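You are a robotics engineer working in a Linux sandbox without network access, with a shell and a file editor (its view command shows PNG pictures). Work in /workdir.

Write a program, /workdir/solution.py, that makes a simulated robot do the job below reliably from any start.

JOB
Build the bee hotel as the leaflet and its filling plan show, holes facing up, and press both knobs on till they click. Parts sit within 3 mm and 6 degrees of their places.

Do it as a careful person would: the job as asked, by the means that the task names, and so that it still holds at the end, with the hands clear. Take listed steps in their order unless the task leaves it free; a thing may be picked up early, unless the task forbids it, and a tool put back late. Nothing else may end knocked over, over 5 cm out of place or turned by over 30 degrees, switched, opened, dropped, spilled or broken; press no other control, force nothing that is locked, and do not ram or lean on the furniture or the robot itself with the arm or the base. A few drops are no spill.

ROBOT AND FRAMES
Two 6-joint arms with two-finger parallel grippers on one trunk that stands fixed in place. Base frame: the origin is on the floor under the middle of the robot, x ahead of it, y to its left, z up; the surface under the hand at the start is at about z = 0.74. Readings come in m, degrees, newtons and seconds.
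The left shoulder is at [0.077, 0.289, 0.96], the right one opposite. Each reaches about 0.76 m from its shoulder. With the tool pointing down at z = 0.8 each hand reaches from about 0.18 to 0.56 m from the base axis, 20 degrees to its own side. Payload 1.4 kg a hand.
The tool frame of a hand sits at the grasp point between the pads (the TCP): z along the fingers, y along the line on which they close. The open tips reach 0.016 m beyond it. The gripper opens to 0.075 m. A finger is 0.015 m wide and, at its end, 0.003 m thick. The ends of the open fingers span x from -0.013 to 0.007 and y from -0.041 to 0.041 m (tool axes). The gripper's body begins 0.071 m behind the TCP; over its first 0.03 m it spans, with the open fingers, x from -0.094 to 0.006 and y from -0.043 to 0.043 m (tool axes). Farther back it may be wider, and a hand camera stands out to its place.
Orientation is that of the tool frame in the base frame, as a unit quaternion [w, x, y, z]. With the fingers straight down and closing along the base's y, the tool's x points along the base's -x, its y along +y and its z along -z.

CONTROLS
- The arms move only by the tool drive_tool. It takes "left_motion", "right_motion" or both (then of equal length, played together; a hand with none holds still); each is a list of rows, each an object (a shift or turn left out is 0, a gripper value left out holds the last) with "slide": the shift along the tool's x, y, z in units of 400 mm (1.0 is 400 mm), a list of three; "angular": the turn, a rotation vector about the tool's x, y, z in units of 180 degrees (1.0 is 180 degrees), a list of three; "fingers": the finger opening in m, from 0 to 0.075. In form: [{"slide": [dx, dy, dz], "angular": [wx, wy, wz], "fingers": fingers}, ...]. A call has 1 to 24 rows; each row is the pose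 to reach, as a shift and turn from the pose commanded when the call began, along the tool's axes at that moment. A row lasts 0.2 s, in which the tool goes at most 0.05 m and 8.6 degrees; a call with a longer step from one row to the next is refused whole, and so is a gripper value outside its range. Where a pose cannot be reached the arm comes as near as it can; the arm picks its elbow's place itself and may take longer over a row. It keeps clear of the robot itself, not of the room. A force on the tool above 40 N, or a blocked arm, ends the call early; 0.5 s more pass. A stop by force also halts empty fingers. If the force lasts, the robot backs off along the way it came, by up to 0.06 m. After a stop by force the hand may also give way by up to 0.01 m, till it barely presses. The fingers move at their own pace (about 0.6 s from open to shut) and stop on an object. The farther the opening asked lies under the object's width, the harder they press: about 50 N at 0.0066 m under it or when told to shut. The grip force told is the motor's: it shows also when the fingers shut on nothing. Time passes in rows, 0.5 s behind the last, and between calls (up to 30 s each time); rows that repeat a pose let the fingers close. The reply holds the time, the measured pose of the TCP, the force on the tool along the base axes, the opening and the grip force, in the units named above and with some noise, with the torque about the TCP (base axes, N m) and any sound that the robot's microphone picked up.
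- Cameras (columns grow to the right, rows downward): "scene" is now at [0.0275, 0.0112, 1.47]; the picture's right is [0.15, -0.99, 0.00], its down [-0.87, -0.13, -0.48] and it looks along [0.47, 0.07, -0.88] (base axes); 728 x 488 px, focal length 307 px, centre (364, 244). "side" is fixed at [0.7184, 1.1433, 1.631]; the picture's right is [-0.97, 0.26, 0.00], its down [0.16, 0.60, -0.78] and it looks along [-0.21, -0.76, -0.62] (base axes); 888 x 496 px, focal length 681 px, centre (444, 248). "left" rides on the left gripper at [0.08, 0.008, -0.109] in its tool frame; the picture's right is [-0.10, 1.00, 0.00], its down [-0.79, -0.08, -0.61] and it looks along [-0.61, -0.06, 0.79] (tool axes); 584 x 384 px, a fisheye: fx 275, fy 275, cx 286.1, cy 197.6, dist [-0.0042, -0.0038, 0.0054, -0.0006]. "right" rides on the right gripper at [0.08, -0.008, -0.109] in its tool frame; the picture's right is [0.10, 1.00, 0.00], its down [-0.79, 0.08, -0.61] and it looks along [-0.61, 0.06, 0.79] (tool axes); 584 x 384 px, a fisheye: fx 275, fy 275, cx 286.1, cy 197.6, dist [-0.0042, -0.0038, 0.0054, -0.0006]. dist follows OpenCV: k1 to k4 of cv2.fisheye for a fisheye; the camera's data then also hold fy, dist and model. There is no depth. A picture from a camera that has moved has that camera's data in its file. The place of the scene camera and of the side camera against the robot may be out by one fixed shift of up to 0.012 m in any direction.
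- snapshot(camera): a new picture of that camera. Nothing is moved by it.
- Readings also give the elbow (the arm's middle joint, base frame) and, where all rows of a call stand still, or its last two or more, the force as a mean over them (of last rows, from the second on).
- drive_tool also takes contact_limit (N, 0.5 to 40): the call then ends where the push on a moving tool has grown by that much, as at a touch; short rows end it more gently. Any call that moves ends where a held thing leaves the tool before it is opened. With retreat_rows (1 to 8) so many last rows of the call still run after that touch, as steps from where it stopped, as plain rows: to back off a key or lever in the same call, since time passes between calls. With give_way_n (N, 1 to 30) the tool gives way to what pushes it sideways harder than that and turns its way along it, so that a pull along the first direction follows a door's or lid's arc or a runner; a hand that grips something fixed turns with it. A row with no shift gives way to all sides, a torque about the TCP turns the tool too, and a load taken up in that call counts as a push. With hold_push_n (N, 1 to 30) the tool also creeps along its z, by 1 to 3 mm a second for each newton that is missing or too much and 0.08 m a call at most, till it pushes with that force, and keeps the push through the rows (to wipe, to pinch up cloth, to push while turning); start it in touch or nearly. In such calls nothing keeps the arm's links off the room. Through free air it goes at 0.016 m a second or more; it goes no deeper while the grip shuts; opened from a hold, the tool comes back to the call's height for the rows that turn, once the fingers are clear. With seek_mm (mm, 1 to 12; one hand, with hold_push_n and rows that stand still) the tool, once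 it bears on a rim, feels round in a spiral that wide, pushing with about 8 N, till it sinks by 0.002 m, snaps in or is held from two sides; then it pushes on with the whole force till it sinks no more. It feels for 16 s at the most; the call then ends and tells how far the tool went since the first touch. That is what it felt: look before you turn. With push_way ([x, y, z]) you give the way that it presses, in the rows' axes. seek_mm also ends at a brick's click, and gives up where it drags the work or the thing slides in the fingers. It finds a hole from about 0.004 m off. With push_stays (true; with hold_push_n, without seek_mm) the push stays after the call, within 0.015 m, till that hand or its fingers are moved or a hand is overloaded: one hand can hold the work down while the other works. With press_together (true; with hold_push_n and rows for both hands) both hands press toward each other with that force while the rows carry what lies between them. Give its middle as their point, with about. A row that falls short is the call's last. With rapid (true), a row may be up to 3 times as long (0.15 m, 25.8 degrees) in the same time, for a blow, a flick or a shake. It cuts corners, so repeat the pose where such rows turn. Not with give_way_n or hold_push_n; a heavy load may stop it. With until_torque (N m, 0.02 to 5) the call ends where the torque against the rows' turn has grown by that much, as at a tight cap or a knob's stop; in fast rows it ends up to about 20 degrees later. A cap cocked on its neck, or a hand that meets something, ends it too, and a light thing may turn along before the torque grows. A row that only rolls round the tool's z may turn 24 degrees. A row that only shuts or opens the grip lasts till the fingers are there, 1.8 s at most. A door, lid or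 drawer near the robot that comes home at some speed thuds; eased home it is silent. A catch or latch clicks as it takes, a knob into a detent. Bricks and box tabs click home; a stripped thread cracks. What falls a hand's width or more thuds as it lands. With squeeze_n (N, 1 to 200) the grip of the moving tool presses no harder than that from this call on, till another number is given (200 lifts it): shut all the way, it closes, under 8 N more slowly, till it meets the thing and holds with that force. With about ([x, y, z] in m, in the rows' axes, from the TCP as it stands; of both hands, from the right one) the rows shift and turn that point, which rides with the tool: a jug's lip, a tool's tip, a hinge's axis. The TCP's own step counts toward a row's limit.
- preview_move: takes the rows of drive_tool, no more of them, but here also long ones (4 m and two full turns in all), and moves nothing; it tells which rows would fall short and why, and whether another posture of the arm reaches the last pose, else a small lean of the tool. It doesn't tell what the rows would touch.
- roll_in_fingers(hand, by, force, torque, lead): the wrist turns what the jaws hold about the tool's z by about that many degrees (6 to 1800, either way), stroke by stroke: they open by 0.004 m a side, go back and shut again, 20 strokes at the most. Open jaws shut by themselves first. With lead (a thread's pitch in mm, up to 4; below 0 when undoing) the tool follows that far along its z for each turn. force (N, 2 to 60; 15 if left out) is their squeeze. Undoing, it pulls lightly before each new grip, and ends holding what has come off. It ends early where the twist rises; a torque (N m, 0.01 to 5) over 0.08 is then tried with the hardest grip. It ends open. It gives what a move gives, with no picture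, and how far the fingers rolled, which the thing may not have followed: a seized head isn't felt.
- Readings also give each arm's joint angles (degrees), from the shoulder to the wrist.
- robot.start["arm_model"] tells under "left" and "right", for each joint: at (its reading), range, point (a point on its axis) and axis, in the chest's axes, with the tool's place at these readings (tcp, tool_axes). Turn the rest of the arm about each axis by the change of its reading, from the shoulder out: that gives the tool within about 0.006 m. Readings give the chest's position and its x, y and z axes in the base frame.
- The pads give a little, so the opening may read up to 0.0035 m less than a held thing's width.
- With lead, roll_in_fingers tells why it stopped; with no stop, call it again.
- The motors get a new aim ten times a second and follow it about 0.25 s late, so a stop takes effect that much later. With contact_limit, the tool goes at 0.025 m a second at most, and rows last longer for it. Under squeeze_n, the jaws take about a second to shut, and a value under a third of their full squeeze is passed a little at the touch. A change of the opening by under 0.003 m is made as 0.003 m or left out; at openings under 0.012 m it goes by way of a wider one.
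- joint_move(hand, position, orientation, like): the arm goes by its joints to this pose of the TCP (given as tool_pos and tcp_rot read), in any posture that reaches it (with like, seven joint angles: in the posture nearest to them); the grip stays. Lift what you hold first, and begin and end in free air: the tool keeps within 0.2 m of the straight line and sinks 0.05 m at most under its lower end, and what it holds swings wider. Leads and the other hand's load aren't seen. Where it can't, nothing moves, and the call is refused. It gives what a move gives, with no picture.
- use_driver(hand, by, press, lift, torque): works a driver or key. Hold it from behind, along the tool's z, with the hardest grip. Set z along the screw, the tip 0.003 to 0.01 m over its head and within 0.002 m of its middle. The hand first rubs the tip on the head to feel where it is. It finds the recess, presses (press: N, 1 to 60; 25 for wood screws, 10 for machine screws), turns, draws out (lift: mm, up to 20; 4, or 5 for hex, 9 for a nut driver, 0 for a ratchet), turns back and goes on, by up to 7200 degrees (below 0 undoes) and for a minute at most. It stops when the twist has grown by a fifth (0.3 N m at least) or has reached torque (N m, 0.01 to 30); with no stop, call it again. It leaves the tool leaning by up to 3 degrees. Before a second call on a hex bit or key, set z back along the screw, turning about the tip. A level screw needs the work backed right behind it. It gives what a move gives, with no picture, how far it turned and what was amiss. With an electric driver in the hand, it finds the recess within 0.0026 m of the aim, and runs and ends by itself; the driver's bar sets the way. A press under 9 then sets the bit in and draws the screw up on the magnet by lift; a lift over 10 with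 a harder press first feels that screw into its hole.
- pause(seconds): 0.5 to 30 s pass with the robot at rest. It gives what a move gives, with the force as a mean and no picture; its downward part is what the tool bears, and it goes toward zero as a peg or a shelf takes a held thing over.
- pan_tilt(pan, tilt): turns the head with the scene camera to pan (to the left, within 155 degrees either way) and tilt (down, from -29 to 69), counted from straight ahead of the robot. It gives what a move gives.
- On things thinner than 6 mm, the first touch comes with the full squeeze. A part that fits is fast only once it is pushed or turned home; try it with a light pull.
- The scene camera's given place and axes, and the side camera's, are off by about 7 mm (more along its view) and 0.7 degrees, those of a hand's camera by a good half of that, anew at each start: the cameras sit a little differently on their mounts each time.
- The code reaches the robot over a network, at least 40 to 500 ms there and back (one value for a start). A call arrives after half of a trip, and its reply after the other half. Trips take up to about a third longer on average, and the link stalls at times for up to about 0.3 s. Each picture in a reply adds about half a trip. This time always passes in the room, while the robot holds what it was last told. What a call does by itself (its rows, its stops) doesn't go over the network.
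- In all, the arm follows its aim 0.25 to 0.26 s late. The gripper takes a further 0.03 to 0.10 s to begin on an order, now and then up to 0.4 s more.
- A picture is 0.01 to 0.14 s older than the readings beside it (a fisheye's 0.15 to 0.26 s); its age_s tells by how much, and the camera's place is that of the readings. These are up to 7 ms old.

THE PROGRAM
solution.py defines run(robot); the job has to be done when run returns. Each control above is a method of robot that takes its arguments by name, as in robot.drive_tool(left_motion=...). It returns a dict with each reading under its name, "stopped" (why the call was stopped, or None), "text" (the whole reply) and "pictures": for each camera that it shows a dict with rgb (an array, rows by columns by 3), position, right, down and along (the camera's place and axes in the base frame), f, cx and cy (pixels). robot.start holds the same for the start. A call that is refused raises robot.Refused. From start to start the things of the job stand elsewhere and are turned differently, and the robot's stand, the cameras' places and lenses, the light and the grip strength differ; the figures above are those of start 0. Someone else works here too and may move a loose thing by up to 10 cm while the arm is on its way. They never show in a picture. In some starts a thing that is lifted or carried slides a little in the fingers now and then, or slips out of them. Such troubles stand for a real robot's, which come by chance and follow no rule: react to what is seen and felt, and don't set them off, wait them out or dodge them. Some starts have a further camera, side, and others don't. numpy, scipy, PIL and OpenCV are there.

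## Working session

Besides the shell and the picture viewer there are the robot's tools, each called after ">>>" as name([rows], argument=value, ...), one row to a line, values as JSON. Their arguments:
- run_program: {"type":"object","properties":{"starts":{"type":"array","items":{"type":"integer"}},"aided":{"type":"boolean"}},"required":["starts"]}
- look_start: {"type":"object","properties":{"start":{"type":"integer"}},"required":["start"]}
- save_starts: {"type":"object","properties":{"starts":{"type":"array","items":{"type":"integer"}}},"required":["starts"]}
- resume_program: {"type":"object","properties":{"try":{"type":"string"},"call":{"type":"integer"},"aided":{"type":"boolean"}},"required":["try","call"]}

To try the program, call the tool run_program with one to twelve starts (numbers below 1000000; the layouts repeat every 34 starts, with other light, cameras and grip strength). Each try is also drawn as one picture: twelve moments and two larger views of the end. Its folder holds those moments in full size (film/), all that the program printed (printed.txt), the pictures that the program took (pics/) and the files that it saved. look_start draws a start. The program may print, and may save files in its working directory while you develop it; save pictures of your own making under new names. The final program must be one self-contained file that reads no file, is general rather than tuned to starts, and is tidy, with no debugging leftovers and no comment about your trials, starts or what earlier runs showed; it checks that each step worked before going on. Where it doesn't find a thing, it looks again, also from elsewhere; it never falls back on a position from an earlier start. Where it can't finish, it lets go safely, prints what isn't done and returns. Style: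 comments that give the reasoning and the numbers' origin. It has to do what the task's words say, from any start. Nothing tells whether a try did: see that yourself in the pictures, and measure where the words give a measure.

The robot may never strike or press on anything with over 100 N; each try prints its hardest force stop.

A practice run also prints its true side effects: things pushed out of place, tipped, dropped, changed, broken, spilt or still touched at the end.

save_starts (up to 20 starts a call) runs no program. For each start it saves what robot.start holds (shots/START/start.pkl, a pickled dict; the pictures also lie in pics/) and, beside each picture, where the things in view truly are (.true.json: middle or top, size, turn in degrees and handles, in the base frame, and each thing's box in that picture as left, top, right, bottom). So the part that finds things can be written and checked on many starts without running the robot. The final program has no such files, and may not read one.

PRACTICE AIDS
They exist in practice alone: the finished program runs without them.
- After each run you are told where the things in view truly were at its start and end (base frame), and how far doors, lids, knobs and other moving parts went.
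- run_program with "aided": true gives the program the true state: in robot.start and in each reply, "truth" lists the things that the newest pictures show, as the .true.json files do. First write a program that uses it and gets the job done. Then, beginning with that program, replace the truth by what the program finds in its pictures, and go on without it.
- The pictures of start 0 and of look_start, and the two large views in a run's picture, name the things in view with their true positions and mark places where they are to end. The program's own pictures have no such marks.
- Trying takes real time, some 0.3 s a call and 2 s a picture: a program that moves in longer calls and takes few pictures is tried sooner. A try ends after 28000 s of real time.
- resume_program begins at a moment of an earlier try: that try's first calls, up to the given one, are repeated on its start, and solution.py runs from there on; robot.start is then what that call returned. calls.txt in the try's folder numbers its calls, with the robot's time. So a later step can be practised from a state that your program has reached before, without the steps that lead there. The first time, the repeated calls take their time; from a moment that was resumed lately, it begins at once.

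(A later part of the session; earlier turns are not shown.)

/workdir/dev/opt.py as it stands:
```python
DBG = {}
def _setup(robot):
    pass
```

```bash
cd /workdir && wc -l src/*.py && cat dev/mk.sh
```

```text
   15 src/00_head.py
   75 src/10_geometry.py
   76 src/20_kin.py
  158 src/30_shape.py
  146 src/40_view.py
  114 src/50_things.py
  113 src/55_find.py
   95 src/60_map.py
  193 src/65_eyes.py
  128 src/70_arm.py
   99 src/80_plan.py
  165 src/82_hand.py
  182 src/86_insert.py
  189 src/90_build.py
 1748 total
#!/bin/bash
# mk.sh [extra dev files]: builds solution.py with the recorder
cd /workdir; cat src/*.py "$@" dev/opt.py dev/rec.py > solution.py; python3 -c "import ast;ast.parse(open('solution.py').read())"
```

```bash
cd /workdir && cat src/00_head.py src/10_geometry.py src/20_kin.py src/30_shape.py
```

```text
"""Builds the bee hotel."""

import collections
import functools
import itertools

import cv2
import numpy as np
from scipy.spatial import ConvexHull
from scipy.spatial.transform import Rotation

DEG = np.pi / 180
MM = 0.001


# ---------------------------------------------------------------------------------------------
# Rigid motions.  A pose is a 4 x 4 matrix; a small motion is (shift, rotation vector).
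# ---------------------------------------------------------------------------------------------

def unit(v):
    v = np.asarray(v, float)
    return v / (np.linalg.norm(v, axis=-1, keepdims=True) + 1e-12)


def turn(axis, angle):
    """Rotation matrices about axis 0, 1 or 2, for one angle or an array of them."""
    c, s = np.cos(angle), np.sin(angle)
    i, j = (axis + 1) % 3, (axis + 2) % 3
    R = np.zeros(np.shape(angle) + (3, 3))
    R[..., axis, axis] = 1
    R[..., i, i], R[..., j, j], R[..., i, j], R[..., j, i] = c, c, -s, s
    return R


def pose(p=(0, 0, 0), R=np.eye(3)):
    p, R = np.asarray(p, float), np.asarray(R, float)
    T = np.zeros(np.broadcast_shapes(p.shape[:-1], R.shape[:-2]) + (4, 4))
    T[..., :3, :3], T[..., :3, 3], T[..., 3, 3] = R, p, 1
    return T


def inv(T):
    R = np.swapaxes(T[..., :3, :3], -1, -2)
    return pose(-(R @ T[..., :3, 3:])[..., 0], R)


def put(T, points):
    return np.asarray(points) @ np.swapaxes(T[..., :3, :3], -1, -2) + (
        T[..., None, :3, 3] if T.ndim > 2 else T[:3, 3])


def motion(d):
    return pose(d[..., :3], Rotation.from_rotvec(d[..., 3:]).as_matrix())


def motion_of(T):
    return np.r_[T[:3, 3], Rotation.from_matrix(T[:3, :3]).as_rotvec()]


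def blend(A, B, t):
    """The pose a fraction t of the straight way from A to B."""
    w = Rotation.from_matrix(B[:3, :3] @ A[:3, :3].T).as_rotvec()
    return pose(A[:3, 3] + t * (B[:3, 3] - A[:3, 3]), Rotation.from_rotvec(t * w).as_matrix() @ A[:3, :3])


def adjoint(T):
    """Carries a small motion along T's own axes over into the outer frame."""
    A = np.zeros((6, 6))
    A[:3, :3] = A[3:, 3:] = T[:3, :3]
    A[:3, 3:] = np.cross(T[:3, 3], T[:3, :3].T).T
    return A


def spread(shifts, turns):
    """The covariance for these deviations, in millimetres and degrees."""
    return np.diag(np.r_[np.broadcast_to(shifts, 3) * MM, np.broadcast_to(turns, 3) * DEG] ** 2)


def yaw_of(T):
    return np.arctan2(T[1, 0], T[0, 0])


def wrap(angle, period=2 * np.pi):
    return (angle + period / 2) % period - period / 2


def shifted(T, v):
    return pose(v) @ T


# ---------------------------------------------------------------------------------------------
# Kinematics.  Lengths and ranges are those of robot.start["arm_model"], turned to the posture
# "upper arm up, forearm ahead, fingers down", from which the six angles q are counted here:
# base yaw, three parallel pitches, a sideways swing of the wrist and the hand's roll.
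# ---------------------------------------------------------------------------------------------

SIDE = {"left": 1, "right": -1}
DOWN = np.diag([-1.0, 1.0, -1.0])               # the tool's axes with the fingers straight down
SHOULDER_OUT, UPPER_ARM, WRIST_DROP = 0.02, 0.264, 0.074
FOREARM = np.array([0.245, 0.0, 0.06])
WRIST_TO_TCP = np.array([-0.044, 0.0, -0.1663])
# The elbow is straight at -76 degrees; it is kept 12 degrees short of that.  The other ranges
# keep 4 degrees in hand for the lead that friction asks for.
Q_LOW = np.array([-140, -60, -64, -170, -80, -114]) * DEG
Q_HIGH = np.array([140, 110, 75, -5, 80, 114]) * DEG


def arm_base(hand):
    return np.array([0.06, 0.3 * SIDE[hand], 0.96])


def forward(hand, q):
    pitch = np.cumsum(q[..., 1:4], axis=-1)
    reach = (turn(1, pitch[..., 0])[..., 2] * UPPER_ARM + turn(1, pitch[..., 1]) @ FOREARM
             - turn(1, pitch[..., 2])[..., 2] * WRIST_DROP + [SHOULDER_OUT, 0, 0])
    yaw = turn(2, q[..., 0])
    R = yaw @ turn(1, pitch[..., 2]) @ turn(0, q[..., 4]) @ turn(2, q[..., 5])
    return pose(arm_base(hand) + (yaw @ reach[..., None])[..., 0] + R @ WRIST_TO_TCP, R @ DOWN)


def inverse(hand, T, least_bend=0.0):
    """Angles (elbow up) for tool poses T.  A pose too far off is drawn in, at the same height."""
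    R = T[..., :3, :3] @ DOWN
    wrist = T[..., :3, 3] - R @ WRIST_TO_TCP - arm_base(hand)
    yaw = np.arctan2(wrist[..., 1], wrist[..., 0])
    M = turn(2, -yaw) @ R
    pitch = np.arctan2(M[..., 0, 2], M[..., 2, 2])
    out = np.hypot(wrist[..., 0], wrist[..., 1]) - SHOULDER_OUT + WRIST_DROP * np.sin(pitch)
    up = wrist[..., 2] + WRIST_DROP * np.cos(pitch)
    fore = np.linalg.norm(FOREARM)
    longest = UPPER_ARM ** 2 + fore ** 2 + 2 * UPPER_ARM * fore * np.cos(least_bend)
    out = np.minimum(out, np.sqrt(np.maximum(longest - up ** 2, 0)))
    bend = np.arccos(np.clip((out ** 2 + up ** 2 - UPPER_ARM ** 2 - fore ** 2) / (2 * UPPER_ARM * fore), -1, 1))
    shoulder = np.arctan2(out, up) - np.arctan2(fore * np.sin(bend), UPPER_ARM + fore * np.cos(bend))
    elbow = bend - np.arctan2(FOREARM[0], FOREARM[2])
    return np.stack([yaw, shoulder, elbow, pitch - shoulder - elbow,
                     -np.arcsin(np.clip(M[..., 1, 2], -1, 1)), np.arctan2(M[..., 1, 0], M[..., 1, 1])], -1)


def nearest_angles(hand, T):
    """Angles for T where it can be reached; else the hand comes in, or swings forward, as it must."""
    return np.clip(inverse(hand, T, 14 * DEG), Q_LOW, Q_HIGH)


def slack(q):
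    """How far the angles are from the nearest end of their ranges; below 0 is out of reach."""
    return np.minimum(q - Q_LOW, Q_HIGH - q).min(-1)


def tool_turned(yaw, pitch):
    """Fingers down, turned by yaw, then swung forward (away from the hand's camera) by pitch."""
    return turn(2, yaw) @ turn(1, -np.asarray(pitch)) @ DOWN


def joint_motions(hand, q):
    """The small motion of the hand, in the base frame, for a turn of each joint (as columns)."""
    steps = forward(hand, q + 1e-6 * np.eye(6)) @ inv(forward(hand, q))
    return np.vstack([steps[:, :3, 3].T, steps[:, 2, 1], steps[:, 0, 2], steps[:, 1, 0]]) / 1e-6


def levers(hand, q, point):
    """How a point that rides with the hand shifts for a turn of each joint (as columns)."""
    motions = joint_motions(hand, q)
    return motions[:3] + np.cross(motions[3:].T, point).T


# ---------------------------------------------------------------------------------------------
# Shapes.  One description serves to find a thing by its edges, to tell what it hides, and to
# keep the hands off it.  Shapes are written in millimetres and kept in metres.
# ---------------------------------------------------------------------------------------------

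UP = np.array([0.0, 0.0, 1.0])
EDGE_STEP = 4 * MM                              # five to eight pixels in a hand's picture


class Solid:
    """A convex body.  Where two solids of the same stuff meet flush, no edge shows."""

    def __init__(self, corners, stuff, sharp=True):
        self.corners, self.stuff = np.asarray(corners, float) * MM, stuff
        hull = ConvexHull(self.corners)
        self.planes = np.unique(hull.equations.round(7), axis=0)
        self.low, self.high = self.corners.min(0), self.corners.max(0)
        self.edges = []
        for i in range(len(hull.simplices) if sharp else 0):
            for k, j in enumerate(hull.neighbors[i]):
                normals = hull.equations[[i, j], :3]
                if i < j and normals[0] @ normals[1] < 0.99:
                    self.edges.append(line(*self.corners[np.delete(hull.simplices[i], k)] / MM, *normals))

    def gaps(self, points):
        """Distances to the body: true over its faces and top edges, a little short elsewhere."""
        sides = self.planes[abs(self.planes[:, 2]) < 0.99]
        beside = (points @ sides[:, :3].T + sides[:, 3]).max(1)
        above = np.maximum(points[:, 2] - self.high[2], self.low[2] - points[:, 2])
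        return np.where((beside > 0) & (above > 0), np.hypot(beside, above), np.maximum(beside, above))


def prism(outline, z0, z1, stuff, sharp=True):
    return Solid([(x, y, z) for x, y in outline for z in (z0, z1)], stuff, sharp)


def box(x0, x1, y0, y1, z0, z1, stuff, sharp=True):
    return prism([(x0, y0), (x1, y0), (x1, y1), (x0, y1)], z0, z1, stuff, sharp)


def around(count):
    angle = np.arange(count) * 2 * np.pi / count
    return np.c_[np.cos(angle), np.sin(angle), 0 * angle]


def cylinder(radius, z0, z1, stuff, at=(0, 0)):
    return prism(around(12)[:, :2] * radius + at, z0, z1, stuff, sharp=False)


def line(a, b, normal=UP, other=None):
    """Samples of an edge: (point, direction, the normals of the two faces that meet there)."""
    a, b = np.asarray(a, float) * MM, np.asarray(b, float) * MM
    count = max(1, round(np.linalg.norm(b - a) / EDGE_STEP + 0.01))
    points = a + (b - a) * ((np.arange(count) + 0.5) / count)[:, None]
    return np.stack(np.broadcast_arrays(points, unit(b - a), normal, normal if other is None else other), 1)


def ring(radius, z, at=(0, 0), face=1, rim=False):
    """Samples of a level circle on a top (face 1), a side (0) or a bottom (-1), or on its rim."""
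    out = around(max(8, 4 * round(radius / 2.3)))
    normal = UP * face if face else out
    return np.stack(np.broadcast_arrays((out * radius + [*at, z]) * MM, np.cross(UP, out),
                                        normal, out if rim else normal), 1)


def stack_planes(groups):
    most = max(len(planes) for planes in groups)
    return np.array([np.pad(planes, ((0, most - len(planes)), (0, 0)), "edge") for planes in groups])


def distances(planes, points):
    """How far each point lies outside each solid, by its farthest plane; below 0 is inside."""
    flat = points @ planes[..., :3].reshape(-1, 3).T + planes[..., 3].ravel()
    return flat.reshape(points.shape[:-1] + planes.shape[:2]).max(-1)


def hidden(planes, eye, points, margin):
    """Which points are hidden from the eye by the solids, grown by the margin."""
    start = planes[..., :3] @ eye + planes[..., 3] - margin
    rate = ((points - eye) @ planes[..., :3].reshape(-1, 3).T).reshape((len(points),) + start.shape)
    crossing = -start / np.where(rate == 0, 1e-12, rate)
    enter, leave = np.where(rate < 0, crossing, 0).max(2), np.where(rate < 0, 1, crossing).min(2)
    return (np.maximum(enter, 0) < np.minimum(leave, 1)).any(1)


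def clearance(bodies, points, radii=0.0):
    """The least gap (up to 30 mm) between the bodies and each set of balls along the last axis."""
    gaps, reach = np.full(points.shape[:-1], 30 * MM) + radii, np.max(radii) + 30 * MM
    for shape, T in bodies:
        corners = put(T, shape.corners)
        near = ((points > corners.min(0) - reach) & (points < corners.max(0) + reach)).all(-1)
        if near.any():
            local = put(inv(T), points[near])
            gaps[near] = np.min([gaps[near]] + [solid.gaps(local) for solid in shape.bulk], 0)
    return (gaps - radii).min(-1)


class Shape:
    """Solids, marks drawn on them, turned parts given as (centre, profile of radius and z), and
    sheer solids, which hide nothing but must not be hit."""

    def __init__(self, solids, marks=(), turned=(), sheer=()):
        self.solids, self.turned = solids, turned
        self.planes = stack_planes([solid.planes for solid in solids])
        self.bulk = [*solids, *sheer]
        self.corners = np.vstack([solid.corners for solid in self.bulk])
        stuffs = np.array([solid.stuff for solid in solids] + [""])
        edges = list(marks)
        for solid in solids:
            for samples in solid.edges:
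                # What fills the three other quarters round an edge tells whether it shows.
                point, _, a, b = np.swapaxes(samples, 0, 1)
                inside = distances(self.planes, point + 0.4 * MM * np.array([a - b, b - a, a + b])) < 0
                one, two, across = stuffs[np.where(inside.any(2), inside.argmax(2), -1)]
                free = (across == "") & (one != solid.stuff) & (two != solid.stuff)
                joint = (across != "") & (across != solid.stuff) & ((one == "") | (two == ""))
                edges.append(samples[free | joint])
        self.edges = np.concatenate(edges) if edges else np.zeros((0, 4, 3))

    def outline(self, eye):
        """Points and directions of the edges and contours that show from the eye."""
        point, along, a, b = np.swapaxes(self.edges, 0, 1)
        facing = np.maximum((a * unit(eye - point)).sum(1), (b * unit(eye - point)).sum(1))
        faces = facing > 0.27 * (a == b).all(1)         # marks on a face seen at under 16 degrees run together
        points, directions = [point[faces]], [along[faces]]
        for at, profile in self.turned:
            at, profile = np.asarray(at) * MM, np.asarray(profile) * MM
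            radius, z = ((profile[1:] + profile[:-1]) / 2).T
            narrowing = -np.divide(*np.diff(profile, axis=0).T)
            dx, dy = eye[:2] - at
            graze = (radius + narrowing * (z - eye[2])) / np.hypot(dx, dy)
            for side in (1, -1):
                angle = np.arctan2(dy, dx) + side * np.arccos(np.clip(graze, -1, 1))
                out = np.c_[np.cos(angle), np.sin(angle)]
                contour = np.c_[at + out * radius[:, None], z]
                points.append(contour[abs(graze) < 1])
                directions.append(unit(np.cross(np.c_[out, narrowing], contour - eye))[abs(graze) < 1])
        points, directions = np.vstack(points), np.vstack(directions)
        shows = np.linalg.norm(np.cross(directions, unit(points - eye)), axis=1) > 0.2
        shows &= ~hidden(self.planes, eye, points, -0.3 * MM)
        return points[shows], directions[shows]


class Group:
    """Shapes at given poses, seen as one: a holder hardly shows under the parts that it holds."""

    def __init__(self, members):
        self.members = members
        self.planes = stack_planes([planes @ inv(T) for shape, T in members for planes in shape.planes])

    def outline(self, eye):
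        outlines = [(shape.outline(put(inv(T), eye)), T) for shape, T in self.members]
        points = np.vstack([put(T, points) for (points, _), T in outlines])
        directions = np.vstack([directions @ T[:3, :3].T for (_, directions), T in outlines])
        shows = ~hidden(self.planes, eye, points, -0.3 * MM)
        return points[shows], directions[shows]
```

```bash
cd /workdir && cat src/40_view.py src/50_things.py
```

```text
# ---------------------------------------------------------------------------------------------
# Pictures, and the fitting of a shape's edges to them.  Poses are in the camera's frame here
# (x to the picture's right, y down it, z ahead); their doubts are along the shape's own axes.
# ---------------------------------------------------------------------------------------------

def camera_pose(picture):
    u, _, v = np.linalg.svd(np.array([picture["right"], picture["down"], picture["along"]], float).T)
    return pose(picture["position"], u @ v)


class View:
    def __init__(self, picture, camera=None):
        self.camera = camera
        self.focal = np.float32([picture["f"], picture.get("fy", picture["f"])])
        self.centre = np.float32([picture["cx"], picture["cy"]])
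        self.fisheye = np.float32([1, *picture["dist"]])[::-1] if picture.get("model") == "fisheye" else None
        self.image = cv2.GaussianBlur(np.asarray(picture["rgb"], np.float32), (0, 0), 0.7)
        self.usable = np.zeros(self.image.shape[:2], bool)
        self.usable[4:-4, 4:-4] = True
        if self.fisheye is not None:            # its picture ends in black 290 pixels from the centre
            rows, columns = np.indices(self.usable.shape)
            self.usable &= np.hypot(columns - self.centre[0], rows - self.centre[1]) < 280
        self.fields = {}

    def project(self, points):
        if self.fisheye is None:
            return points[..., :2] / np.maximum(points[..., 2:], 1e-6) * self.focal + self.centre
        off = np.hypot(points[..., 0], points[..., 1]) + 1e-12
        angle = np.arctan2(off, points[..., 2])
        angle = angle * np.polyval(self.fisheye, np.minimum(angle * angle, 2))
        return points[..., :2] * (angle / off)[..., None] * self.focal + self.centre

    def index(self, pixels):
        rows, columns = self.usable.shape
        return (np.clip(pixels[..., 1] + 0.5, 0, rows - 1).astype(int),
                np.clip(pixels[..., 0] + 0.5, 0, columns - 1).astype(int))

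    def linearised(self, T, points, directions):
        """Pixels of edge points, the edges' normals, and how the pixels follow a small motion."""
        pixels = self.project(put(T, points))
        rate = np.stack([self.project(put(T, points + step)) - pixels for step in 1e-5 * np.eye(3)], -1) / 1e-5
        along = unit((rate @ directions[..., None])[..., 0])
        return pixels, along @ [[0, 1], [-1, 0]], np.concatenate([rate, np.cross(points[:, None], rate)], 2)

    def nearest_edges(self, pixels, normals, scatter):
        """Across each sample: how far off the likeliest edge lies, and its contrast."""
        across = np.arange(-2 * scatter - 3, 2 * scatter + 3.1, 0.5)
        along = normals @ [[0, 1], [-1, 0]]
        strip = (pixels[:, None, None] + normals[:, None, None] * across[:, None]
                 + along[:, None, None] * np.arange(-2, 3)[:, None, None]).astype(np.float32)
        colours = cv2.remap(self.image, strip.reshape(len(pixels), -1, 2), None, cv2.INTER_LINEAR)
        colours = colours.reshape(strip.shape[:3] + (3,)).mean(1)
        contrast = np.linalg.norm(colours[:, 2:] - colours[:, :-2], axis=2)
        before, here, after, across = contrast[:, :-2], contrast[:, 1:-1], contrast[:, 2:], across[2:-2]
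        appeal = ((here > before) & (here >= after)) * here / (here + 12) * np.exp(-(across / scatter) ** 2 / 4.5)
        best = np.arange(len(pixels)), appeal.argmax(1)
        bend = np.minimum(before - 2 * here + after, -1e-6)[best]
        offset = across[best[1]] + np.clip(0.25 * (before - after)[best] / bend, -0.25, 0.25)
        return offset, here[best] * (appeal[best] > 0)

    def edge_field(self, blur):
        """For eight directions, how much more edge there is near each pixel than around it."""
        if not self.fields:
            image = cv2.GaussianBlur(self.image, (0, 0), 0.8)
            gx, gy = cv2.Sobel(image, cv2.CV_32F, 1, 0) / 8, cv2.Sobel(image, cv2.CV_32F, 0, 1) / 8
            xx, xy, yy = (gx * gx).sum(2), (gx * gy).sum(2), (gy * gy).sum(2)
            strength, angle = np.sqrt(xx + yy), np.arctan2(2 * xy, xx - yy) / 2
            self.fields[0] = [strength / (strength + 5) * np.cos(angle - np.float32(k * np.pi / 8)) ** 8
                              for k in range(8)]
        if blur not in self.fields:
            self.fields[blur] = self.usable * np.array([
                cv2.GaussianBlur(field, (0, 0), blur) - cv2.blur(field, (6 * blur + 13,) * 2)
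                for field in self.fields[0]])
        return self.fields[blur]

    def showing(self, shape, T, screens):
        """The outline of a shape at T that lies in the picture and behind none of the screens."""
        points, directions = shape.outline(inv(T)[:3, 3])
        shows = self.usable[self.index(self.project(put(T, points)))]
        for screen, place, margin in screens:
            back = inv(place)
            shows[shows] = ~hidden(screen.planes, back[:3, 3], put(back @ T, points[shows]), margin)
        return points[shows], directions[shows]


FEWEST_SAMPLES = 12


def search(view, shape, T, doubt, screens):
    """The pose near T (doubt is its covariance) at which the outline lies best on edges."""
    points, directions = view.showing(shape, T, screens)
    if len(points) < FEWEST_SAMPLES:
        return T
    every = 1 + len(points) // 250
    points = points[::every]
    _, normals, rate = view.linearised(T, points, directions[::every])
    way = np.round(np.arctan2(normals[:, 1], normals[:, 0]) / (np.pi / 8)).astype(int) % 8
    root = np.linalg.cholesky(doubt)
    sway = (rate @ root).reshape(-1, 6)
    size, axes = np.linalg.eigh(sway.T @ sway / len(points))
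    size, root = np.sqrt(np.maximum(size, 1e-9)), root @ axes      # pixels for each deviation
    if size.max() < 1.5:
        return T
    random = np.random.default_rng(0)
    tries = random.normal(size=(3000, 6)) * np.where(size > 3, 1.2, 0.3)
    for blur in (5, 3, 2, 1)[0 if size.max() > 8 else 1:]:
        rows, columns = view.index(view.project(put(T @ motion(tries @ root.T), points).astype(np.float32)))
        score = view.edge_field(blur)[way, rows, columns].mean(1) * (1 - 0.01 * (tries ** 2).sum(1))
        best = tries[np.argsort(-score)[:25]]
        steps = random.normal(size=(1000, 6)) * np.minimum(0.6, 0.45 * blur / size)
        tries = np.vstack([best, np.repeat(best, 40, 0) + steps])
    return T @ motion(root @ best[0])


class Fit:
    """A shape's pose in a picture, by robust least squares on its edges and on what was expected.

    weight and pull are the normal equations of the edges alone, about the pose found; match is
    the share of the outline that lies on an edge.
    """

    def __init__(self, view, shape, expected, doubt, screens=()):
        self.pose = search(view, shape, expected, doubt, screens)
        self.weight, self.pull, self.match, self.samples = np.zeros((6, 6)), np.zeros(6), 0.0, 0
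        trust = np.linalg.inv(doubt)
        for scatter in (3, 2, 1.5, 1, 1):
            points, directions = view.showing(shape, self.pose, screens)
            self.samples = len(points)
            if self.samples < FEWEST_SAMPLES:
                self.match = 0.0
                return
            self.pixels, normals, rate = view.linearised(self.pose, points, directions)
            rate = (normals[:, None] @ rate)[:, 0]
            offset, contrast = view.nearest_edges(self.pixels, normals, scatter)
            back, step = motion_of(inv(self.pose) @ expected), np.zeros(6)
            for _ in range(4):
                # Faint edges (the grain is worth about 3 levels) and far ones count for little.
                share = contrast ** 2 / (contrast ** 2 + 36) / (1 + (2 * (offset - rate @ step) / scatter) ** 2) ** 2
                self.weight = rate.T @ (rate * share[:, None])
                step = np.linalg.solve(self.weight + trust, rate.T @ (share * offset) + trust @ back)
            self.pose, offset = self.pose @ motion(step), offset - rate @ step
            self.pull = rate.T @ (share * offset)
            self.on_edge = (abs(offset) < 1) & (contrast > 4)
            self.match = self.on_edge.mean()


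# ---------------------------------------------------------------------------------------------
# The kit, measured from pictures of it.  Each thing's origin is in the middle of its underside.
# The house's x points to its roof; a board's or the guard's x runs along it.
# ---------------------------------------------------------------------------------------------

TABLE = 0.74
FLOOR, RIM, POST_TOP, KNOB_SEAT, PEG_TOP = np.array([8, 68, 105, 117.7, 128.7]) * MM      # above the table
CELL_PITCH, PEG_OUT = 58 * MM, 106 * MM


def kind_of(name):
    return name.split()[0]


def house_shape():
    solids = [box(-95, 95, -95, 95, 0, 8, "wood"), box(-95, -81, -95, 95, 0, 68, "wood"),
              box(81, 95, -95, 95, 0, 68, "wood"), prism([(95, -97), (154, 0), (95, 97)], 0, 64.3, "gable")]
    dome = np.linspace(0.1, 1.5, 8)
    peg = [(4, z) for z in np.linspace(105, 126, 6)] + list(zip(2 + 2 * np.cos(dome), 126.7 + 2 * np.sin(dome)))
    for s in (1, -1):
        # A side wall is its outer skin and the three lands between the grooves.
        solids += [box(-95, 95, s * 86.7, s * 95, 0, 68, "wood"), box(-11, 11, s * 95, s * 117, 0, 104.5, "wood")]
        solids += [box(a, b, s * 81, s * 95, 0, 68, "wood") for a, b in ((-95, -35.8), (-22.2, 22.2), (35.8, 95))]
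        solids += [prism([(153.8, s * -0.4), (86.9, s * 109.3), (94.2, s * 113.8), (163.7, s * -0.4)], 0, 79.5, "roof"),
                   cylinder(4, 104.5, 128.7, "peg", (0, s * 106))]
    slot = [(107, -2.8, 64.3), (137, -2.8, 64.3), (137, 2.8, 64.3), (107, 2.8, 64.3)]
    return Shape(solids, [line(slot[i - 1], slot[i]) for i in range(4)], [((0, s * 106), peg) for s in (1, -1)])


def board_shape(half, back, notched, stuff):
    """A divider: its unbroken back lies at the height back, its notches open at the height notched."""
    return Shape([box(-half, half, -6, 6, back, 30, stuff)]
                 + [box(a, b, -6, 6, 30, notched, stuff) for a, b in ((-half, -36.2), (-21.8, 21.8), (36.2, half))])


RACK_SLOTS = {"long 1": -64.5, "long 2": -21.5, "short 1": 21.5, "short 2": 64.5}
IN_RACK = {name: pose([0, y * MM, 6 * MM]) for name, y in RACK_SLOTS.items()}


def rack_shape():
    ends = np.r_[-85, (np.array([*RACK_SLOTS.values()])[:, None] + [-7.3, 7.3]).ravel(), 85]
    return Shape([box(-60, 60, -85, 85, 0, 6, "rack")]
                 + [box(s * 42, s * 58, a, b, 6, 23, "rack") for s in (1, -1) for a, b in ends.reshape(-1, 2)])


def square_filling(holes):
    return Shape([box(-22, 22, -22, 22, 0.5, 85, "filling")], [ring(r, 85, at) for r, at in holes])


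def round_filling(radius, marks):
    return Shape([cylinder(21, 0, 85, "filling")], marks, [((0, 0), [(radius, z) for z in np.linspace(0, 85, 20)])])


def knob_shape():
    dome = np.linspace(0, np.pi / 2, 24)
    profile = [(12.1, z) for z in np.linspace(0, 11, 5)] + list(zip(1.6 + 10.6 * np.cos(dome), 13 + 10 * np.sin(dome)))
    # The rim counts twice, since the dome is lost in the fingers' shade.
    return Shape([cylinder(10, 0, 18, "knob")], [ring(12, 0, face=-1, rim=True)] * 2, [((0, 0), profile)])


def guard_shape():
    return Shape([box(-118, 118, -11, 11, 1.5, 12.7, "guard"), box(-34, 34, -7.1, 7.1, 12.7, 28, "guard")],
                 [ring(4.5, 12.7, (s * 106, 0)) for s in (1, -1) for _ in range(3)],
                 sheer=[box(-89, 89, -89, 89, 0, 2, "mesh", sharp=False)])


def card_shape(half):
    """A sheet 297 mm high that leans back by 30 degrees on its stand."""
    face, corners = (-0.87, 0, 0.5), [(0, -half, 0), (0, half, 0), (148, half, 257), (148, -half, 257)]
    return Shape([Solid(corners + [(150, -half, 0), (150, half, 0)], "card", sharp=False)],
                 [line(corners[i - 1], corners[i], face)[::3] for i in range(4)])


SHAPES = {
    "house": house_shape(), "rack": rack_shape(), "guard": guard_shape(), "knob": knob_shape(),
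    "long": board_shape(86, 0, 60, "pale"), "short": board_shape(80, 60, 0, "dark"),
    "block": square_filling([(3.5 if i * j else 2.5, (13 * i, 13 * j)) for i in (-1, 0, 1) for j in (-1, 0, 1)]),
    "clay": square_filling([(4.5, (9.6 * i, 9.6 * j)) for i in (-1, 1) for j in (-1, 1)]),
    "log": round_filling(22.2, [ring(22.2, 0, face=-1, rim=True), ring(19.7, 85), ring(3.5, 85)]),
    "reeds": round_filling(21.6, [ring(21.1, 0, face=-1, rim=True), ring(20, 85, rim=True), ring(2.4, 85)]
                           + [ring(21.7, z, face=0) for z in (18, 23, 62, 67)]),
    "leaflet": card_shape(210), "plan": card_shape(110),
    "robot": Shape([box(-70, 156, -425, 425, 810, 865, "deck", sharp=False)],
                   sheer=[box(0, 1000, -900, 900, 700, 740, "table", sharp=False)]),
}
# The room that the arms keep free round the deck and round their own feet, by preview_move, and
# 3 mm more, since the commands run that far ahead of the hand.
KEPT_CLEAR = Shape([box(-70, 164, -425, 425, 810, 865, "deck", sharp=False)]
                   + [cylinder(76, 865, 1100, "foot", (60, 300 * s)) for s in (1, -1)])

# The hands' cameras on their mounts, as the task gives them; the true mounts are measured.
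MOUNT = {hand: camera_pose({"position": [0.08, 0.008 * s, -0.11], "right": [-0.097 * s, 0.995, 0],
                            "down": [-0.787, -0.077 * s, -0.612], "along": [-0.609, -0.06 * s, 0.791]})
         for hand, s in SIDE.items()}


@functools.lru_cache(None)
def gripper_shape(opening):
    """In the tool's frame: the gripper, and the outlines that its camera sees of the fingers."""
    solids, marks = [box(-100, 8, -48, 48, -130, -67, "hand", sharp=False)], []
    for s in (1, -1):
        def finger(*points):                    # given as x, the distance out from the pad, and z
            return [(x, s * (opening / 2 / MM + out), z) for x, out, z in points]
        solids += [Solid(finger((7, 0, 16), (7, 2.3, 16), (-3, 0, 16), (-3, 2.3, 16), (7, 0, -14), (7, 7.6, -14),
                                (-29, 0, -14), (-29, 7.6, -14)), "hand", sharp=False),
                   Solid(finger((7, 0, -14), (7, 7.6, -14), (-29, 0, -14), (-29, 7.6, -14), (7, 4, -62), (7, 28, -62),
                                (-72, 4, -62), (-72, 22, -62)), "hand", sharp=False)]
        for outline in (finger((7, 2.35, 15), (7, 5.1, 0), (7, 7.6, -14), (7.1, 14.2, -30), (7.1, 20.5, -45)),
                        finger((-4.9, 0, 12), (-18.9, 0.2, -2.5), (-46, 2.1, -32.5)),
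                        finger((5.2, 0.6, 16), (5.2, 1, 16), (5.2, 1.3, 16), (5.2, 1.6, 16))):
            marks += [line(a, b, (1, 0, -1)) for a, b in zip(outline, outline[1:])]
    return Shape(solids), Shape([box(0, 1, 0, 1, -999, -998, "hand", sharp=False)], marks)
```

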